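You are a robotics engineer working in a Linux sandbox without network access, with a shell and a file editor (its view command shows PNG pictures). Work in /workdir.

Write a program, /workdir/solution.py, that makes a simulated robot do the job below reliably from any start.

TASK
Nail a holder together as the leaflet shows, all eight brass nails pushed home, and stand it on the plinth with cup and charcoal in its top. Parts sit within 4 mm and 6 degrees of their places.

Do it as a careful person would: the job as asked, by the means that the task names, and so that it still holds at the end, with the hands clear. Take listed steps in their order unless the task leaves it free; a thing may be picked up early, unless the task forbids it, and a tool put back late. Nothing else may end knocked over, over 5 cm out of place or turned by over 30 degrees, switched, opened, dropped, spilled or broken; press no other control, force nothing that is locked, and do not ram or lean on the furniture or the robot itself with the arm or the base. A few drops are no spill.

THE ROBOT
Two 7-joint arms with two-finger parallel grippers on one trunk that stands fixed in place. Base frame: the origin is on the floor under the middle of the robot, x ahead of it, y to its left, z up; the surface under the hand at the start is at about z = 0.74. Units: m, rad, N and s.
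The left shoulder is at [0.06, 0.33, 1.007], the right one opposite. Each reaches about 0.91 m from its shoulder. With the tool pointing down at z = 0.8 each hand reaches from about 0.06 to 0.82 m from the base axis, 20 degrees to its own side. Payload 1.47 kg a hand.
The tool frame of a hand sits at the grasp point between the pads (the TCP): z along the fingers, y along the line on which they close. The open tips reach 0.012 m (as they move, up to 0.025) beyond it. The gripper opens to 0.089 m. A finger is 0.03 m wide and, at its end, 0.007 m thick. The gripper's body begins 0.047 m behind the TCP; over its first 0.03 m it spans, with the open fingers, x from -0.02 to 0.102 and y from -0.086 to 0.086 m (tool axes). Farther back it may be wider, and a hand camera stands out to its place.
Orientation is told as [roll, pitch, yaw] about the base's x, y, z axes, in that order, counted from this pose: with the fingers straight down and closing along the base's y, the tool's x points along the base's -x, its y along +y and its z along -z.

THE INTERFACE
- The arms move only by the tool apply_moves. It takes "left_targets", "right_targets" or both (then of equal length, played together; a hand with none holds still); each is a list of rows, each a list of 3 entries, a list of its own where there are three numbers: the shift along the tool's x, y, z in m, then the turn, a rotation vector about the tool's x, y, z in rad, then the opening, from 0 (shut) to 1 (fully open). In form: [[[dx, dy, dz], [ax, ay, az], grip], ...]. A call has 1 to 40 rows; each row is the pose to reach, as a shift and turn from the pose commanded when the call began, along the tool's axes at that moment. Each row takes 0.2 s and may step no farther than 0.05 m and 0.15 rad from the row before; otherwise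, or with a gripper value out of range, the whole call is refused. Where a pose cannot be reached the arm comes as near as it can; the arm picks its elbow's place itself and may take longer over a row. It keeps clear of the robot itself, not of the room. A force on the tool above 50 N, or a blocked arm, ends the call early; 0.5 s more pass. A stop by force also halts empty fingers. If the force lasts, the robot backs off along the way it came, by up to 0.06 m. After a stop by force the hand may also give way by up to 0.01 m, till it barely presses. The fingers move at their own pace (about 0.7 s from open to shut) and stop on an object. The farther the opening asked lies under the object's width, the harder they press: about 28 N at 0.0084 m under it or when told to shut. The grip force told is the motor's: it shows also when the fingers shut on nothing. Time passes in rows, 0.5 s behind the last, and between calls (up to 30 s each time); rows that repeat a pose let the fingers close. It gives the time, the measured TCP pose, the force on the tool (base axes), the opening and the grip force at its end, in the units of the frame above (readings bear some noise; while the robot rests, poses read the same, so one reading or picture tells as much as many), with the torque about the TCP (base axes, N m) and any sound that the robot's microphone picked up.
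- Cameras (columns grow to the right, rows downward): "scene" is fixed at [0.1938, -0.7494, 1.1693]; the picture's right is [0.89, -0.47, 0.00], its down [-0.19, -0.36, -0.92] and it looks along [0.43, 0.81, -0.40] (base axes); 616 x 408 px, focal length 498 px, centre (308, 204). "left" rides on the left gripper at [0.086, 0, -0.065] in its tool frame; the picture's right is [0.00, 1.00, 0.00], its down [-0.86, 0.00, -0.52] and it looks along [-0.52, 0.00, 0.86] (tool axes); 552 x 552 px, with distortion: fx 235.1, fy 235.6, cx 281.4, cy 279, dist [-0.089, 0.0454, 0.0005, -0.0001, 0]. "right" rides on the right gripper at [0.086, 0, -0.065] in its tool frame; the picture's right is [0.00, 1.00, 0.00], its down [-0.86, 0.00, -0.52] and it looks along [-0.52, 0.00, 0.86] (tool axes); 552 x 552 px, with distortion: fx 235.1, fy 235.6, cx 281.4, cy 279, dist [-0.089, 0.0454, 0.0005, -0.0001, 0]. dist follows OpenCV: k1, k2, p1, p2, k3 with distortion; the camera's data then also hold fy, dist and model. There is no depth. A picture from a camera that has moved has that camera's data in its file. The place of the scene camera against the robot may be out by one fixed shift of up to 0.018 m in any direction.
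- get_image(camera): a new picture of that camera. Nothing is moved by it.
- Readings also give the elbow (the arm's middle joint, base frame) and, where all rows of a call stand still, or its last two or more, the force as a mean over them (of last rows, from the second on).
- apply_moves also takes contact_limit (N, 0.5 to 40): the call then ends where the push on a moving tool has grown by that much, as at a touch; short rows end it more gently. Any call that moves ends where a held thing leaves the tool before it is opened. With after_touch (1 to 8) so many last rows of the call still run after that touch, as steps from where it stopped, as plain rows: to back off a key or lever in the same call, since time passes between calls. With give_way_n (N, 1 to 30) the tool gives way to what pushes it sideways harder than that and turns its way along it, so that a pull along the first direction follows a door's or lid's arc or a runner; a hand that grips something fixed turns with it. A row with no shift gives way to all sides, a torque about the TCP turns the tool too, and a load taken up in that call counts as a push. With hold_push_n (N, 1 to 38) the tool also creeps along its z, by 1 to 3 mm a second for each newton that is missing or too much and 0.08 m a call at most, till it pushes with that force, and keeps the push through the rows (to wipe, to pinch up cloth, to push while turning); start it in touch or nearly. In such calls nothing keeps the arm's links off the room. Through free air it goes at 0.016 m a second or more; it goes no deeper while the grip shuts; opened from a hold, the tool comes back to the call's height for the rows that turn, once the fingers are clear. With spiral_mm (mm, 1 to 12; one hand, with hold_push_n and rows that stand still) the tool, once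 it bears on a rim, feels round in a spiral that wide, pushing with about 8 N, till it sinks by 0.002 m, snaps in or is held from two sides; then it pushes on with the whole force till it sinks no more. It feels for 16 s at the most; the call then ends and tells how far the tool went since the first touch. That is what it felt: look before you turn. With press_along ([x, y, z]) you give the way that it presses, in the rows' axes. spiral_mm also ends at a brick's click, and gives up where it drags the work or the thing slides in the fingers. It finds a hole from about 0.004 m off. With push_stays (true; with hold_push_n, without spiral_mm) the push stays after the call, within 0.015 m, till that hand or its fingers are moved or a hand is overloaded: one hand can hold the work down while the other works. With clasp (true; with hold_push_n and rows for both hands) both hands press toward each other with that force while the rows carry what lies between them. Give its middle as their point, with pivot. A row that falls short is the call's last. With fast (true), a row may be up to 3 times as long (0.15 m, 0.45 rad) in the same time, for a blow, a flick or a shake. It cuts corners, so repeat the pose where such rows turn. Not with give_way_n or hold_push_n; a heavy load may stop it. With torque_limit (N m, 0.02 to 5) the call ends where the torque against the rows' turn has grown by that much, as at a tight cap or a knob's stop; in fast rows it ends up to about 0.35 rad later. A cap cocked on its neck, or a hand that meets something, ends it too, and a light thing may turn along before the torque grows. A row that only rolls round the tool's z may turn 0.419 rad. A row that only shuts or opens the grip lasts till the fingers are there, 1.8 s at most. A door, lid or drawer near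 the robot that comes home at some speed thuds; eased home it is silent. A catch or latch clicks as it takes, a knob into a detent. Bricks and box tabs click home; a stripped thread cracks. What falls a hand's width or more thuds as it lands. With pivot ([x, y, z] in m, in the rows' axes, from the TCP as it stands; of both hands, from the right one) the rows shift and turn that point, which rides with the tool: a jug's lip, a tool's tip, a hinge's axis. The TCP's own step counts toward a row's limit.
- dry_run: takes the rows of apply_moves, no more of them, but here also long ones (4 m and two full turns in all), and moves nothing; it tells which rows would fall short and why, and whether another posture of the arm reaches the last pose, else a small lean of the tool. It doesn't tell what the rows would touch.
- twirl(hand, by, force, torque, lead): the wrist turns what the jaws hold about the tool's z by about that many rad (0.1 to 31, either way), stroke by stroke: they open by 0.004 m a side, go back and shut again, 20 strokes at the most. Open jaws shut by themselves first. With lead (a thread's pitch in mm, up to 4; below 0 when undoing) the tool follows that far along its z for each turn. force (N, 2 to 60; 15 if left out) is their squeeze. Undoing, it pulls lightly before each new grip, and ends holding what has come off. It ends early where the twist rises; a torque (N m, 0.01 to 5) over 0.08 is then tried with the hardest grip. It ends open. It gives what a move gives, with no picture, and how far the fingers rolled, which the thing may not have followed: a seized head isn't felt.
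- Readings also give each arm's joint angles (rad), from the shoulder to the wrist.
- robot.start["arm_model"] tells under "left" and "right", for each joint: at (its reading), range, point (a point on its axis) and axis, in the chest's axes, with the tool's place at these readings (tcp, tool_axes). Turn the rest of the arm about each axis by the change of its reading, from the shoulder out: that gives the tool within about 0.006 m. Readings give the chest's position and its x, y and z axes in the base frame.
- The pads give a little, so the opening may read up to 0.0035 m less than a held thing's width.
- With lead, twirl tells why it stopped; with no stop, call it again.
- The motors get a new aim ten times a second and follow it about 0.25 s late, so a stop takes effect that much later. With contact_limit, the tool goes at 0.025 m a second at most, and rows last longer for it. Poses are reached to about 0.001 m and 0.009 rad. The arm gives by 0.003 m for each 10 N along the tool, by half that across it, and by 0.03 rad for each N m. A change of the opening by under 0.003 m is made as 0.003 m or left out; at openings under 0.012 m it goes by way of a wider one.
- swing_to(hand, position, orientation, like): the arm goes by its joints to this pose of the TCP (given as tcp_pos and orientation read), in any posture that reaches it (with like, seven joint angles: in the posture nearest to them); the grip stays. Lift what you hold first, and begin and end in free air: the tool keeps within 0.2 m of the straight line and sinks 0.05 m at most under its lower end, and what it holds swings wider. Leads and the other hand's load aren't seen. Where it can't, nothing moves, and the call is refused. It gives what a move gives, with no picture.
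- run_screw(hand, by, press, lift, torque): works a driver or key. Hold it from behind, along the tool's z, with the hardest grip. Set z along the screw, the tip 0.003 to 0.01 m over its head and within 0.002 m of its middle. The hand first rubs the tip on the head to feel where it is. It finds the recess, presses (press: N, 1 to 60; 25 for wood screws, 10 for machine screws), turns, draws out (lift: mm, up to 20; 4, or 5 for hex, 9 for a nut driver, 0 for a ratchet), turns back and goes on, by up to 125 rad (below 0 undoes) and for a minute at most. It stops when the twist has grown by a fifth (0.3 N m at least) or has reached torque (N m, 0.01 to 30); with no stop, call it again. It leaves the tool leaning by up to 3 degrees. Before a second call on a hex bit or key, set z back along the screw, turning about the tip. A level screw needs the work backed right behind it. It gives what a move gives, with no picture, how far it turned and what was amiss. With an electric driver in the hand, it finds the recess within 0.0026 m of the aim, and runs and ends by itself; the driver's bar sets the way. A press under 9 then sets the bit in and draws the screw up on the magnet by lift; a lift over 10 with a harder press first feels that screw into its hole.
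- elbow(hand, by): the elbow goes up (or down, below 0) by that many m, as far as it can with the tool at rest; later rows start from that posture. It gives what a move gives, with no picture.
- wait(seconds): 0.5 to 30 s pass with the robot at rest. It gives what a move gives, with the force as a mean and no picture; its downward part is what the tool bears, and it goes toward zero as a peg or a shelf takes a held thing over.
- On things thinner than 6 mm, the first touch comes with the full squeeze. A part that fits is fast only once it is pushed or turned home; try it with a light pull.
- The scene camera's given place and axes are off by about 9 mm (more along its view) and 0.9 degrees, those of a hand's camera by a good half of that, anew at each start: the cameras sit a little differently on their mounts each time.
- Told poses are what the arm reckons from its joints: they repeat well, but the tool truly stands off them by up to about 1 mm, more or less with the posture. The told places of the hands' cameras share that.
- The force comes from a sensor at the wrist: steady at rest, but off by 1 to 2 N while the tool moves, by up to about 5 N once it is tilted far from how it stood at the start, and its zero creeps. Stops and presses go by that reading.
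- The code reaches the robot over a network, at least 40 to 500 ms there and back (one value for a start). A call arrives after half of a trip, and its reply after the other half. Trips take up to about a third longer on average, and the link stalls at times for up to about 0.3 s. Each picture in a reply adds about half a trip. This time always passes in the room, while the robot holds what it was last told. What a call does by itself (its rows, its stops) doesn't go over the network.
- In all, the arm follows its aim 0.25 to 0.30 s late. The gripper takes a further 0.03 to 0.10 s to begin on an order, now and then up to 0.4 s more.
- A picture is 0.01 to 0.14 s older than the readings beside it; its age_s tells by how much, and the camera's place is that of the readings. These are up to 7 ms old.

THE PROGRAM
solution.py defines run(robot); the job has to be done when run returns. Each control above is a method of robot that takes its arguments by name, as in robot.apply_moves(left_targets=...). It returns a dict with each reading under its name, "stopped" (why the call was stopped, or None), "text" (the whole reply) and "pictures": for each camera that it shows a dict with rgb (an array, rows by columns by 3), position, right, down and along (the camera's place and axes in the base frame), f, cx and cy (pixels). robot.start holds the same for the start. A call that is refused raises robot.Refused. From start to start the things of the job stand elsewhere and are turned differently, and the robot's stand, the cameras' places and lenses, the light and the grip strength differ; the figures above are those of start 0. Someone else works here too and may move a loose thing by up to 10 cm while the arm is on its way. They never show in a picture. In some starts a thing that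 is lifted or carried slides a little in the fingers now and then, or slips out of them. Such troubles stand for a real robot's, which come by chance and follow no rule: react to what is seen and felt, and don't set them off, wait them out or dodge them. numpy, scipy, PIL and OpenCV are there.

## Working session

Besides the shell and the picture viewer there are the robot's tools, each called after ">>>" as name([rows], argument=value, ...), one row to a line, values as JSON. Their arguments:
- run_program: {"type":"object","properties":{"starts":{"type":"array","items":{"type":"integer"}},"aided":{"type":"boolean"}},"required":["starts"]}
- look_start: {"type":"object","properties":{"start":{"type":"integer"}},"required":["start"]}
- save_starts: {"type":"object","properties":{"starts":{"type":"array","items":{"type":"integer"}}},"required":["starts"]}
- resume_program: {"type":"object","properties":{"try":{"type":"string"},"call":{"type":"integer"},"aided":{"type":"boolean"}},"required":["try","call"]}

Start 0 reads:
clock: 0.0
left_tcp_pos: [0.4422, 0.1352, 1.0485]
left_orientation: [0.0, 0.0, -0.002]
left_force: [0.0, 0.0, 0.0]
left_torque: [0.0, 0.0, 0.0]
left_width: 0.0887
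left_finger_force: 0.0
left_joint angles: [0.853, -0.183, -0.347, 1.991, -0.065, 1.323, -2.618]
left_elbow: [0.0701, 0.346, 1.3042]
right_tcp_pos: [0.5094, -0.3183, 1.0397]
right_orientation: [0.0, 0.0, 0.001]
right_force: [0.0, 0.0, 0.0]
right_torque: [0.0, 0.0, 0.0]
right_width: 0.0887
right_finger_force: 0.1
right_joint angles: [-1.48, -0.487, 1.248, 1.92, 0.466, 1.408, 2.787]
right_elbow: [0.099, -0.2032, 1.2739]
chest position: [0.0001, -0.0002, 1.0069]
chest axes: [[1.0, 0.0, 0.0], [0.0, 1.0, 0.0], [0.0, 0.0, 1.0]]
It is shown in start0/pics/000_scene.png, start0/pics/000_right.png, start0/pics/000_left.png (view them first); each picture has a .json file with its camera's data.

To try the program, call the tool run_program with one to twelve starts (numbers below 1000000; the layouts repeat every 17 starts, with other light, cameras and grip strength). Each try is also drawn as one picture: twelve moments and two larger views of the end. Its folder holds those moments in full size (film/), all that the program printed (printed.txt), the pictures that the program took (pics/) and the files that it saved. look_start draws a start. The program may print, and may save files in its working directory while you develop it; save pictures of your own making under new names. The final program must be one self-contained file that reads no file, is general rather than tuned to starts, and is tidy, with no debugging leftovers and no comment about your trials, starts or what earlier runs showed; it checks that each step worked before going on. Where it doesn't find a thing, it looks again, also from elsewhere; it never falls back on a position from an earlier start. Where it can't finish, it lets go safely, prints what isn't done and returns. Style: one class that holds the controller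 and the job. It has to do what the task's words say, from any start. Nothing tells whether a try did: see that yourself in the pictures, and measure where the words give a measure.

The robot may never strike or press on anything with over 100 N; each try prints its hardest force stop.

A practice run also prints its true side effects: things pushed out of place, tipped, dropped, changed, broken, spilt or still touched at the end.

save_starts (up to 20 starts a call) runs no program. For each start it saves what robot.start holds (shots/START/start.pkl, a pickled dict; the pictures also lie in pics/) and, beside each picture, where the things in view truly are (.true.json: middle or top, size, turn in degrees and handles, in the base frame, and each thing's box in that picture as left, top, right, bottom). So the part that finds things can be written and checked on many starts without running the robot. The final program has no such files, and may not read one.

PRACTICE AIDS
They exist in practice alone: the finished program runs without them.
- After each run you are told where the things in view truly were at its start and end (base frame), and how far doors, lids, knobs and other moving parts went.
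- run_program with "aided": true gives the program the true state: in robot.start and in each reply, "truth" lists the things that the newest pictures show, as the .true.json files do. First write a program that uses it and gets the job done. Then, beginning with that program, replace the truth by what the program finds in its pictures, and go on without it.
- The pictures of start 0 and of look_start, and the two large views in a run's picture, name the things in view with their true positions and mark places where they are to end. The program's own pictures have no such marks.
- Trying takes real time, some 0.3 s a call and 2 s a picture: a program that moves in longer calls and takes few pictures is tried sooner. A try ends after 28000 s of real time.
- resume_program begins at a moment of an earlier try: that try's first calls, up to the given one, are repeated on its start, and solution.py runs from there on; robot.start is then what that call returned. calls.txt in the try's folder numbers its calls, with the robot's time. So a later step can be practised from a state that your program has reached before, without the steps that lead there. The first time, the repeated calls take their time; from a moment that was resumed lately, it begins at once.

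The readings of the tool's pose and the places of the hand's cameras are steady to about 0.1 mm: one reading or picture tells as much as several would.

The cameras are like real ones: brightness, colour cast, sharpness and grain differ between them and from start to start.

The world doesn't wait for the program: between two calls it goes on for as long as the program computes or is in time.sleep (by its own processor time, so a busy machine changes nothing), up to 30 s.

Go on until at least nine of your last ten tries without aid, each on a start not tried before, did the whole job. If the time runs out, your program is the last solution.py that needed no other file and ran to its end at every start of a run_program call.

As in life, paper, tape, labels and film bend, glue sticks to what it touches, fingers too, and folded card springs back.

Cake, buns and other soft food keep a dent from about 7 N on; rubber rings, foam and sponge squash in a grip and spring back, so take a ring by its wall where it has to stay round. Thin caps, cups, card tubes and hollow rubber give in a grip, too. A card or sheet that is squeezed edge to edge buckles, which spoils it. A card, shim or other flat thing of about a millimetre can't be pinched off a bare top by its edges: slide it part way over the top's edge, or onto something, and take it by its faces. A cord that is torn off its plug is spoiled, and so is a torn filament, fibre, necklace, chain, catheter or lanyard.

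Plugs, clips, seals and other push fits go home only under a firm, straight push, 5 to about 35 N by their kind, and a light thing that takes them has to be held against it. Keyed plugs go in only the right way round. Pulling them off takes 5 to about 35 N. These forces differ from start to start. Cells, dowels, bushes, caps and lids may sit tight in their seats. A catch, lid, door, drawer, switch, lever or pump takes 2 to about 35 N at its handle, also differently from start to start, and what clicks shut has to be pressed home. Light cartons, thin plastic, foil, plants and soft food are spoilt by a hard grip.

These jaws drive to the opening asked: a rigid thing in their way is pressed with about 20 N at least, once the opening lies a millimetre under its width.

```bash
cd /workdir && ls -laR . | head -50 && cat start0/pics/*.json; nproc; free -g; python3 -c "import cv2, scipy, numpy; print(cv2.__version__, scipy.__version__, numpy.__version__)"
```

```text
.:
total 16
drwxr-xr-x  4 agent agent 4096 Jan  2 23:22 .
drwxr-xr-x 22 root  root  4096 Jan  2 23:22 ..
drwxr-xr-x  2 agent agent 4096 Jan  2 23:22 pics
drwxr-xr-x  3 agent agent 4096 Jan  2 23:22 start0

./pics:
total 8
drwxr-xr-x 2 agent agent 4096 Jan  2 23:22 .
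drwxr-xr-x 4 agent agent 4096 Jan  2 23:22 ..

./start0:
total 12
drwxr-xr-x 3 agent agent 4096 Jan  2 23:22 .
drwxr-xr-x 4 agent agent 4096 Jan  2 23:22 ..
drwxr-xr-x 2 agent agent 4096 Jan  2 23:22 pics

./start0/pics:
total 1236
drwxr-xr-x 2 agent agent   4096 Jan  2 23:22 .
drwxr-xr-x 3 agent agent   4096 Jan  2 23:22 ..
-rw-r--r-- 1 agent agent    272 Jan  1  1970 000_left.json
-rw-r--r-- 1 agent agent 416903 Jan  1  1970 000_left.png
-rw-r--r-- 1 agent agent    276 Jan  1  1970 000_right.json
-rw-r--r-- 1 agent agent 437459 Jan  1  1970 000_right.png
-rw-r--r-- 1 agent agent    198 Jan  1  1970 000_scene.json
-rw-r--r-- 1 agent agent 387513 Jan  1  1970 000_scene.png
{"position": [0.355, 0.136, 1.1126], "right": [0.0023, 1.0, -0.0018], "down": [0.8569, -0.0011, 0.5154], "along": [0.5154, -0.0026, -0.8569], "f": 235.1, "cx": 281.4, "cy": 279.0, "fy": 235.6, "dist": [-0.089, 0.0454, 0.0005, -0.0001, 0], "model": "radial", "age_s": 0.04}{"position": [0.4229, -0.3176, 1.1047], "right": [-0.0008, 1.0, -0.0014], "down": [0.8574, 0.0015, 0.5146], "along": [0.5146, -0.0008, -0.8574], "f": 235.1, "cx": 281.4, "cy": 279.0, "fy": 235.6, "dist": [-0.089, 0.0454, 0.0005, -0.0001, 0], "model": "radial", "age_s": 0.036}{"position": [0.1938, -0.7494, 1.1693], "right": [0.8852, -0.4651, 0.0], "down": [-0.1876, -0.357, -0.9151], "along": [0.4257, 0.8101, -0.4032], "f": 498.2, "cx": 308.0, "cy": 204.0, "age_s": 0.055}2
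               total        used        free      shared  buff/cache   available
Mem:               3           0           3           0           0           3
Swap:              0           0           0
4.12.0 1.16.1 2.3.5
```

View /workdir/start0/pics/000_scene.png

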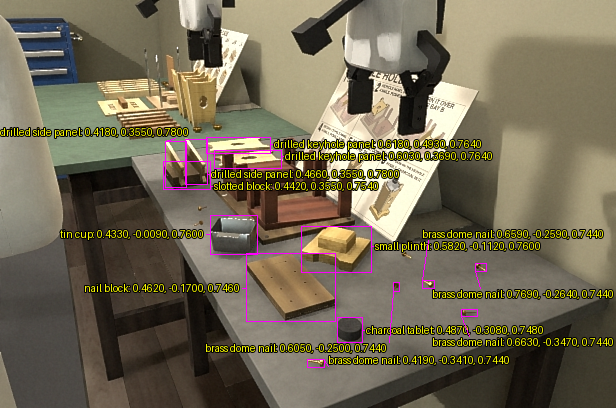

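View /workdir/start0/pics/000_right.png

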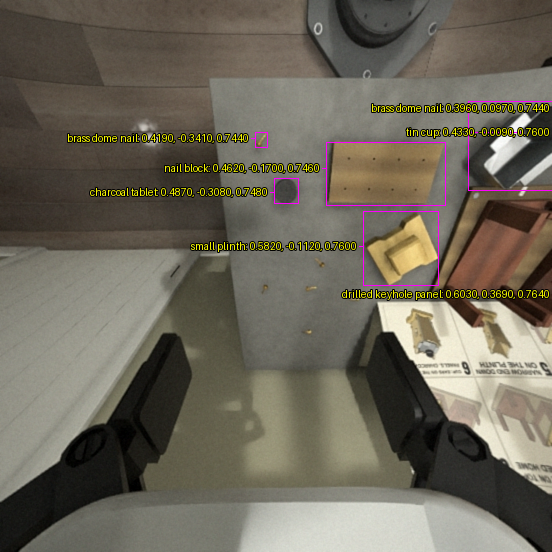

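View /workdir/start0/pics/000_left.png

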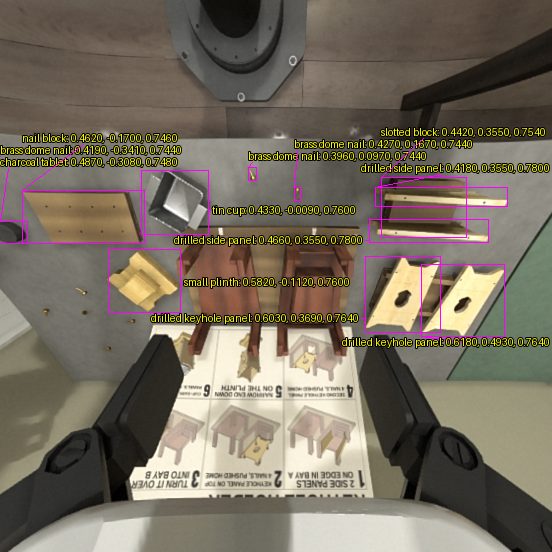

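>>> save_starts(starts=[0,1,2,3,4,5,6,7,8,9,10,11,12,13,14,15,16])

```text
shots/0: start.pkl, pics/000_scene.true.json, pics/000_right.true.json, pics/000_left.true.json
shots/1: start.pkl, pics/000_scene.true.json, pics/000_right.true.json, pics/000_left.true.json
shots/2: start.pkl, pics/000_scene.true.json, pics/000_right.true.json, pics/000_left.true.json
shots/3: start.pkl, pics/000_scene.true.json, pics/000_right.true.json, pics/000_left.true.json
shots/4: start.pkl, pics/000_scene.true.json, pics/000_right.true.json, pics/000_left.true.json
shots/5: start.pkl, pics/000_scene.true.json, pics/000_right.true.json, pics/000_left.true.json
shots/6: start.pkl, pics/000_scene.true.json, pics/000_right.true.json, pics/000_left.true.json
shots/7: start.pkl, pics/000_scene.true.json, pics/000_right.true.json, pics/000_left.true.json
shots/8: start.pkl, pics/000_scene.true.json, pics/000_right.true.json, pics/000_left.true.json
shots/9: start.pkl, pics/000_scene.true.json, pics/000_right.true.json, pics/000_left.true.json
shots/10: start.pkl, pics/000_scene.true.json, pics/000_right.true.json, pics/000_left.true.json
shots/11: start.pkl, pics/000_scene.true.json, pics/000_right.true.json, pics/000_left.true.json
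shots/12: start.pkl, pics/000_scene.true.json, pics/000_right.true.json, pics/000_left.true.json
shots/13: start.pkl, pics/000_scene.true.json, pics/000_right.true.json, pics/000_left.true.json
shots/14: start.pkl, pics/000_scene.true.json, pics/000_right.true.json, pics/000_left.true.json
shots/15: start.pkl, pics/000_scene.true.json, pics/000_right.true.json, pics/000_left.true.json
shots/16: start.pkl, pics/000_scene.true.json, pics/000_right.true.json, pics/000_left.true.json
```

>>> look_start(start=1)

```text
clock: 0.0
left_tcp_pos: [0.4471, 0.1207, 1.0555]
left_orientation: [-0.002, -0.002, 0.002]
left_force: [0.0, 0.0, 0.0]
left_torque: [0.0, 0.0, 0.0]
left_width: 0.0888
left_finger_force: 0.0
left_joint angles: [0.719, -0.138, -0.206, 1.934, -0.028, 1.342, -2.62]
left_elbow: [0.075, 0.3309, 1.304]
right_tcp_pos: [0.4704, -0.2164, 0.9939]
right_orientation: [0.0, 0.0, 0.0]
right_force: [0.0, 0.0, 0.0]
right_torque: [0.0, 0.0, 0.0]
right_width: 0.0888
right_finger_force: 0.2
right_joint angles: [1.796, -0.731, -1.208, 2.091, -0.686, 1.407, -2.311]
right_elbow: [0.149, -0.4961, 1.237]
chest position: [0.0001, -0.0001, 1.007]
chest axes: [[1.0, 0.0004, 0.0], [-0.0004, 1.0, 0.0], [0.0, 0.0, 1.0]]
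pictures: runs/002_start1/pics/000_scene.png, runs/002_start1/pics/000_right.png, runs/002_start1/pics/000_left.png
```

```bash
cd /workdir && cat shots/0/pics/000_left.true.json; echo; cat shots/0/pics/000_scene.true.json; echo; python3 -c "
import pickle
d=pickle.load(open('shots/0/start.pkl','rb'))
for k,v in d.items():
    if k=='pictures':
        for c,p in v.items(): print(c,{a:(b if a!='rgb' else b.shape) for a,b in p.items()})
    else: print(k,v)
"
```

```text
{"time_s": 0.0, "things": [{"name": "small plinth", "centre": [0.582, -0.112, 0.76], "size": [0.092, 0.092, 0.041], "yaw": -143.0, "tilt": 0, "foot_top_z": [0.74, 0.781], "box": [108, 249, 180, 312]}, {"name": "drilled side panel", "centre": [0.466, 0.355, 0.78], "size": [0.152, 0.066, 0.008], "yaw": -90.0, "tilt": 90, "foot_top_z": [0.743, 0.818], "box": [369, 219, 488, 242]}, {"name": "drilled side panel", "centre": [0.418, 0.355, 0.78], "size": [0.152, 0.066, 0.008], "yaw": -90.0, "tilt": 90, "foot_top_z": [0.743, 0.818], "box": [375, 187, 507, 206]}, {"name": "drilled keyhole panel", "centre": [0.603, 0.369, 0.764], "size": [0.158, 0.096, 0.008], "yaw": 173.0, "tilt": 0, "foot_top_z": [0.76, 0.767], "box": [365, 256, 440, 332]}, {"name": "drilled keyhole panel", "centre": [0.618, 0.493, 0.764], "size": [0.158, 0.096, 0.008], "yaw": 173.0, "tilt": 0, "foot_top_z": [0.76, 0.767], "box": [421, 264, 504, 336]}, {"name": "tin cup", "centre": [0.433, -0.009, 0.76], "size": [0.084, 0.072, 0.04], "yaw": 56.0, "tilt": 0, "foot_top_z": [0.74, 0.78], "box": [141, 170, 208, 234]}, {"name": "charcoal tablet", "centre": [0.487, -0.308, 0.748], "size": [0.033, 0.033, 0.016], "yaw": 15.0, "tilt": 0, "foot_top_z": [0.74, 0.756], "box": [-11, 221, 27, 243]}, {"name": "brass dome nail", "centre": [0.419, -0.341, 0.744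], "size": [0.009, 0.009, 0.022], "yaw": 139.0, "tilt": 90, "foot_top_z": [0.74, 0.749], "box": [-64, 176, -47, 192]}, {"name": "brass dome nail", "centre": [0.769, -0.264, 0.744], "size": [0.009, 0.009, 0.022], "yaw": -87.0, "tilt": 90, "foot_top_z": [0.74, 0.749]}, {"name": "brass dome nail", "centre": [0.659, -0.259, 0.744], "size": [0.009, 0.009, 0.022], "yaw": 104.0, "tilt": 90, "foot_top_z": [0.74, 0.749]}, {"name": "brass dome nail", "centre": [0.396, 0.097, 0.744], "size": [0.009, 0.009, 0.022], "yaw": -157.0, "tilt": 90, "foot_top_z": [0.74, 0.749], "box": [248, 167, 256, 180]}, {"name": "brass dome nail", "centre": [0.663, -0.347, 0.744], "size": [0.009, 0.009, 0.022], "yaw": -26.0, "tilt": 90, "foot_top_z": [0.74, 0.749]}, {"name": "brass dome nail", "centre": [0.427, 0.167, 0.744], "size": [0.009, 0.009, 0.022], "yaw": 12.0, "tilt": 90, "foot_top_z": [0.74, 0.749], "box": [294, 187, 300, 200]}, {"name": "brass dome nail", "centre": [0.605, -0.25, 0.744], "size": [0.009, 0.009, 0.022], "yaw": -136.0, "tilt": 90, "foot_top_z": [0.74, 0.749]}, {"name": "nail block", "centre": [0.462, -0.17, 0.746], "size": [0.15, 0.08, 0.013], "yaw": -90.0, "tilt": 0, "foot_top_z": [0.74, 0.753], "box": [22, 190, 144, 243]}, {"name": "slotted block", "centre": [0.442, 0.355, 0.754], "size": [0.1, 0.084, 0.028], "yaw": -90.0, "tilt": 0, "foot_top_z": [0.74, 0.768], "box": [381, 177, 466, 237]}]}
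{"time_s": 0.0, "things": [{"name": "small plinth", "centre": [0.582, -0.112, 0.76], "size": [0.092, 0.092, 0.041], "yaw": -143.0, "tilt": 0, "foot_top_z": [0.74, 0.781], "box": [301, 226, 371, 272]}, {"name": "drilled side panel", "centre": [0.466, 0.355, 0.78], "size": [0.152, 0.066, 0.008], "yaw": -90.0, "tilt": 90, "foot_top_z": [0.743, 0.818], "box": [185, 139, 207, 184]}, {"name": "drilled side panel", "centre": [0.418, 0.355, 0.78], "size": [0.152, 0.066, 0.008], "yaw": -90.0, "tilt": 90, "foot_top_z": [0.743, 0.818], "box": [165, 141, 186, 187]}, {"name": "drilled keyhole panel", "centre": [0.603, 0.369, 0.764], "size": [0.158, 0.096, 0.008], "yaw": 173.0, "tilt": 0, "foot_top_z": [0.76, 0.767], "box": [214, 150, 281, 168]}, {"name": "drilled keyhole panel", "centre": [0.618, 0.493, 0.764], "size": [0.158, 0.096, 0.008], "yaw": 173.0, "tilt": 0, "foot_top_z": [0.76, 0.767], "box": [206, 137, 270, 153]}, {"name": "tin cup", "centre": [0.433, -0.009, 0.76], "size": [0.084, 0.072, 0.04], "yaw": 56.0, "tilt": 0, "foot_top_z": [0.74, 0.78], "box": [210, 215, 257, 254]}, {"name": "charcoal tablet", "centre": [0.487, -0.308, 0.748], "size": [0.033, 0.033, 0.016], "yaw": 15.0, "tilt": 0, "foot_top_z": [0.74, 0.756], "box": [337, 317, 362, 342]}, {"name": "brass dome nail", "centre": [0.419, -0.341, 0.744], "size": [0.009, 0.009, 0.022], "yaw": 139.0, "tilt": 90, "foot_top_z": [0.74, 0.749], "box": [307, 359, 324, 367]}, {"name": "brass dome nail", "centre": [0.769, -0.264, 0.744], "size": [0.009, 0.009, 0.022], "yaw": -87.0, "tilt": 90, "foot_top_z": [0.74, 0.749], "box": [475, 263, 486, 271]}, {"name": "brass dome nail", "centre": [0.659, -0.259, 0.744], "size": [0.009, 0.009, 0.022], "yaw": 104.0, "tilt": 90, "foot_top_z": [0.74, 0.749], "box": [422, 280, 434, 288]}, {"name":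 "brass dome nail", "centre": [0.396, 0.097, 0.744], "size": [0.009, 0.009, 0.022], "yaw": -157.0, "tilt": 90, "foot_top_z": [0.74, 0.749]}, {"name": "brass dome nail", "centre": [0.663, -0.347, 0.744], "size": [0.009, 0.009, 0.022], "yaw": -26.0, "tilt": 90, "foot_top_z": [0.74, 0.749], "box": [461, 309, 477, 316]}, {"name": "brass dome nail", "centre": [0.427, 0.167, 0.744], "size": [0.009, 0.009, 0.022], "yaw": 12.0, "tilt": 90, "foot_top_z": [0.74, 0.749]}, {"name": "brass dome nail", "centre": [0.605, -0.25, 0.744], "size": [0.009, 0.009, 0.022], "yaw": -136.0, "tilt": 90, "foot_top_z": [0.74, 0.749], "box": [393, 282, 399, 291]}, {"name": "nail block", "centre": [0.462, -0.17, 0.746], "size": [0.15, 0.08, 0.013], "yaw": -90.0, "tilt": 0, "foot_top_z": [0.74, 0.753], "box": [246, 253, 335, 321]}, {"name": "slotted block", "centre": [0.442, 0.355, 0.754], "size": [0.1, 0.084, 0.028], "yaw": -90.0, "tilt": 0, "foot_top_z": [0.74, 0.768], "box": [163, 161, 210, 189]}]}
stopped None
text clock: 0.0
left_tcp_pos: [0.4422, 0.1352, 1.0485]
left_orientation: [0.0, 0.0, -0.002]
left_force: [0.0, 0.0, 0.0]
left_torque: [0.0, 0.0, 0.0]
left_width: 0.0887
left_finger_force: 0.0
left_joint angles: [0.853, -0.183, -0.347, 1.991, -0.065, 1.323, -2.618]
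left_elbow: [0.0701, 0.346, 1.3042]
right_tcp_pos: [0.5094, -0.3183, 1.0397]
right_orientation: [0.0, 0.0, 0.001]
right_force: [0.0, 0.0, 0.0]
right_torque: [0.0, 0.0, 0.0]
right_width: 0.0887
right_finger_force: 0.1
right_joint angles: [-1.48, -0.487, 1.248, 1.92, 0.466, 1.408, 2.787]
right_elbow: [0.099, -0.2032, 1.2739]
chest position: [0.0001, -0.0002, 1.0069]
chest axes: [[1.0, 0.0, 0.0], [0.0, 1.0, 0.0], [0.0, 0.0, 1.0]]
clock 0.0
left_tcp_pos [0.4422, 0.1352, 1.0485]
left_orientation [0.0, 0.0, -0.002]
left_force [0.0, 0.0, 0.0]
left_torque [0.0, 0.0, 0.0]
left_width 0.0887
left_finger_force 0.0
left_joint angles [0.853, -0.183, -0.347, 1.991, -0.065, 1.323, -2.618]
left_elbow [0.0701, 0.346, 1.3042]
right_tcp_pos [0.5094, -0.3183, 1.0397]
right_orientation [0.0, 0.0, 0.001]
right_force [0.0, 0.0, 0.0]
right_torque [0.0, 0.0, 0.0]
right_width 0.0887
right_finger_force 0.1
right_joint angles [-1.48, -0.487, 1.248, 1.92, 0.466, 1.408, 2.787]
right_elbow [0.099, -0.2032, 1.2739]
chest position [0.0001, -0.0002, 1.0069]
chest axes [[1.0, 0.0, 0.0], [0.0, 1.0, 0.0], [0.0, 0.0, 1.0]]
scene {'position': array([ 0.1938, -0.7494,  1.1693]), 'right': array([ 0.8852, -0.4651,  0.    ]), 'down': array([-0.1876, -0.357 , -0.9151]), 'along': array([ 0.4257,  0.8101, -0.4032]), 'f': 498.2, 'cx': 308.0, 'cy': 204.0, 'age_s': 0.055, 'rgb': (408, 616, 3)}
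right {'position': array([ 0.4229, -0.3176,  1.1047]), 'right': array([-8.0e-04,  1.0e+00, -1.4e-03]), 'down': array([0.8574, 0.0015, 0.5146]), 'along': array([ 5.146e-01, -8.000e-04, -8.574e-01]), 'f': 235.1, 'cx': 281.4, 'cy': 279.0, 'fy': 235.6, 'dist': array([-0.089 ,  0.0454,  0.0005, -0.0001,  0.    ]), 'model': 'radial', 'age_s': 0.036, 'rgb': (552, 552, 3)}
left {'position': array([0.355 , 0.136 , 1.1126]), 'right': array([ 0.0023,  1.    , -0.0018]), 'down': array([ 0.8569, -0.0011,  0.5154]), 'along': array([ 0.5154, -0.0026, -0.8569]), 'f': 235.1, 'cx': 281.4, 'cy': 279.0, 'fy': 235.6, 'dist': array([-0.089 ,  0.0454,  0.0005, -0.0001,  0.    ]), 'model': 'radial', 'age_s': 0.04, 'rgb': (552, 552, 3)}
arm_model {'left': {'at': [0.85312, -0.18396, -0.34802, 1.99125, -0.06423, 1.32313, -2.61782], 'range': [[-3.05433, 3.05433], [-2.02458, 2.05949], [-3.05433, 3.05433], [-0.05236, 3.15905], [-3.05433, 3.05433], [-1.65806, 3.10669], [-3.05433, 3.05433]], 'point': [[0.06, 0.33, 0.0], [0.06, 0.33, 0.0], [0.0248, 0.3704, 0.2881], [0.0702, 0.3456, 0.2971], [0.3762, 0.1736, 0.2884], [0.3762, 0.1736, 0.2884], [0.442, 0.1353, 0.1915]], 'axis': [[0.0, 0.0, -1.0], [0.7533, 0.6576, 0.0], [0.1203, -0.1378, -0.9831], [0.4877, 0.8708, -0.0624], [-0.8384, 0.4871, 0.2443], [0.5024, 0.8647, 0.0], [-0.0007, 0.0005, 1.0]], 'slides': [False, False, False, False, False, False, False], 'tcp': [0.4421, 0.1353, 0.0417], 'tool_axes': [[-1.0, 0.0026, -0.0007], [0.0026, 1.0, -0.0005], [0.0007, -0.0005, -1.0]]}, 'right': {'at': [-1.48074, -0.48782, 1.24721, 1.91986, 0.46653, 1.40831, 2.78642], 'range': [[-3.05433, 3.05433], [-2.02458, 2.05949], [-3.05433, 3.05433], [-0.05236, 3.15905], [-3.05433, 3.05433], [-1.65806, 3.10669], [-3.05433, 3.05433]], 'point': [[0.06, -0.33, 0.0], [0.06, -0.33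, 0.0], [0.0477, -0.1932, 0.2588], [0.0986, -0.2035, 0.2667], [0.4382, -0.2919, 0.2794], [0.4382, -0.2919, 0.2794], [0.5094, -0.3183, 0.1824]], 'axis': [[0.0, 0.0, 1.0], [0.996, 0.0899, 0.0], [-0.0421, 0.4668, 0.8834], [0.2413, 0.8627, -0.4443], [0.9255, -0.3424, -0.1621], [0.3469, 0.9379, -0.0006], [-0.0006, -0.0005, -1.0]], 'slides': [False, False, False, False, False, False, False], 'tcp': [0.5093, -0.3183, 0.0326], 'tool_axes': [[-1.0, -0.0009, 0.0006], [-0.0009, 1.0, -0.0004], [-0.0006, -0.0005, -1.0]]}}
```

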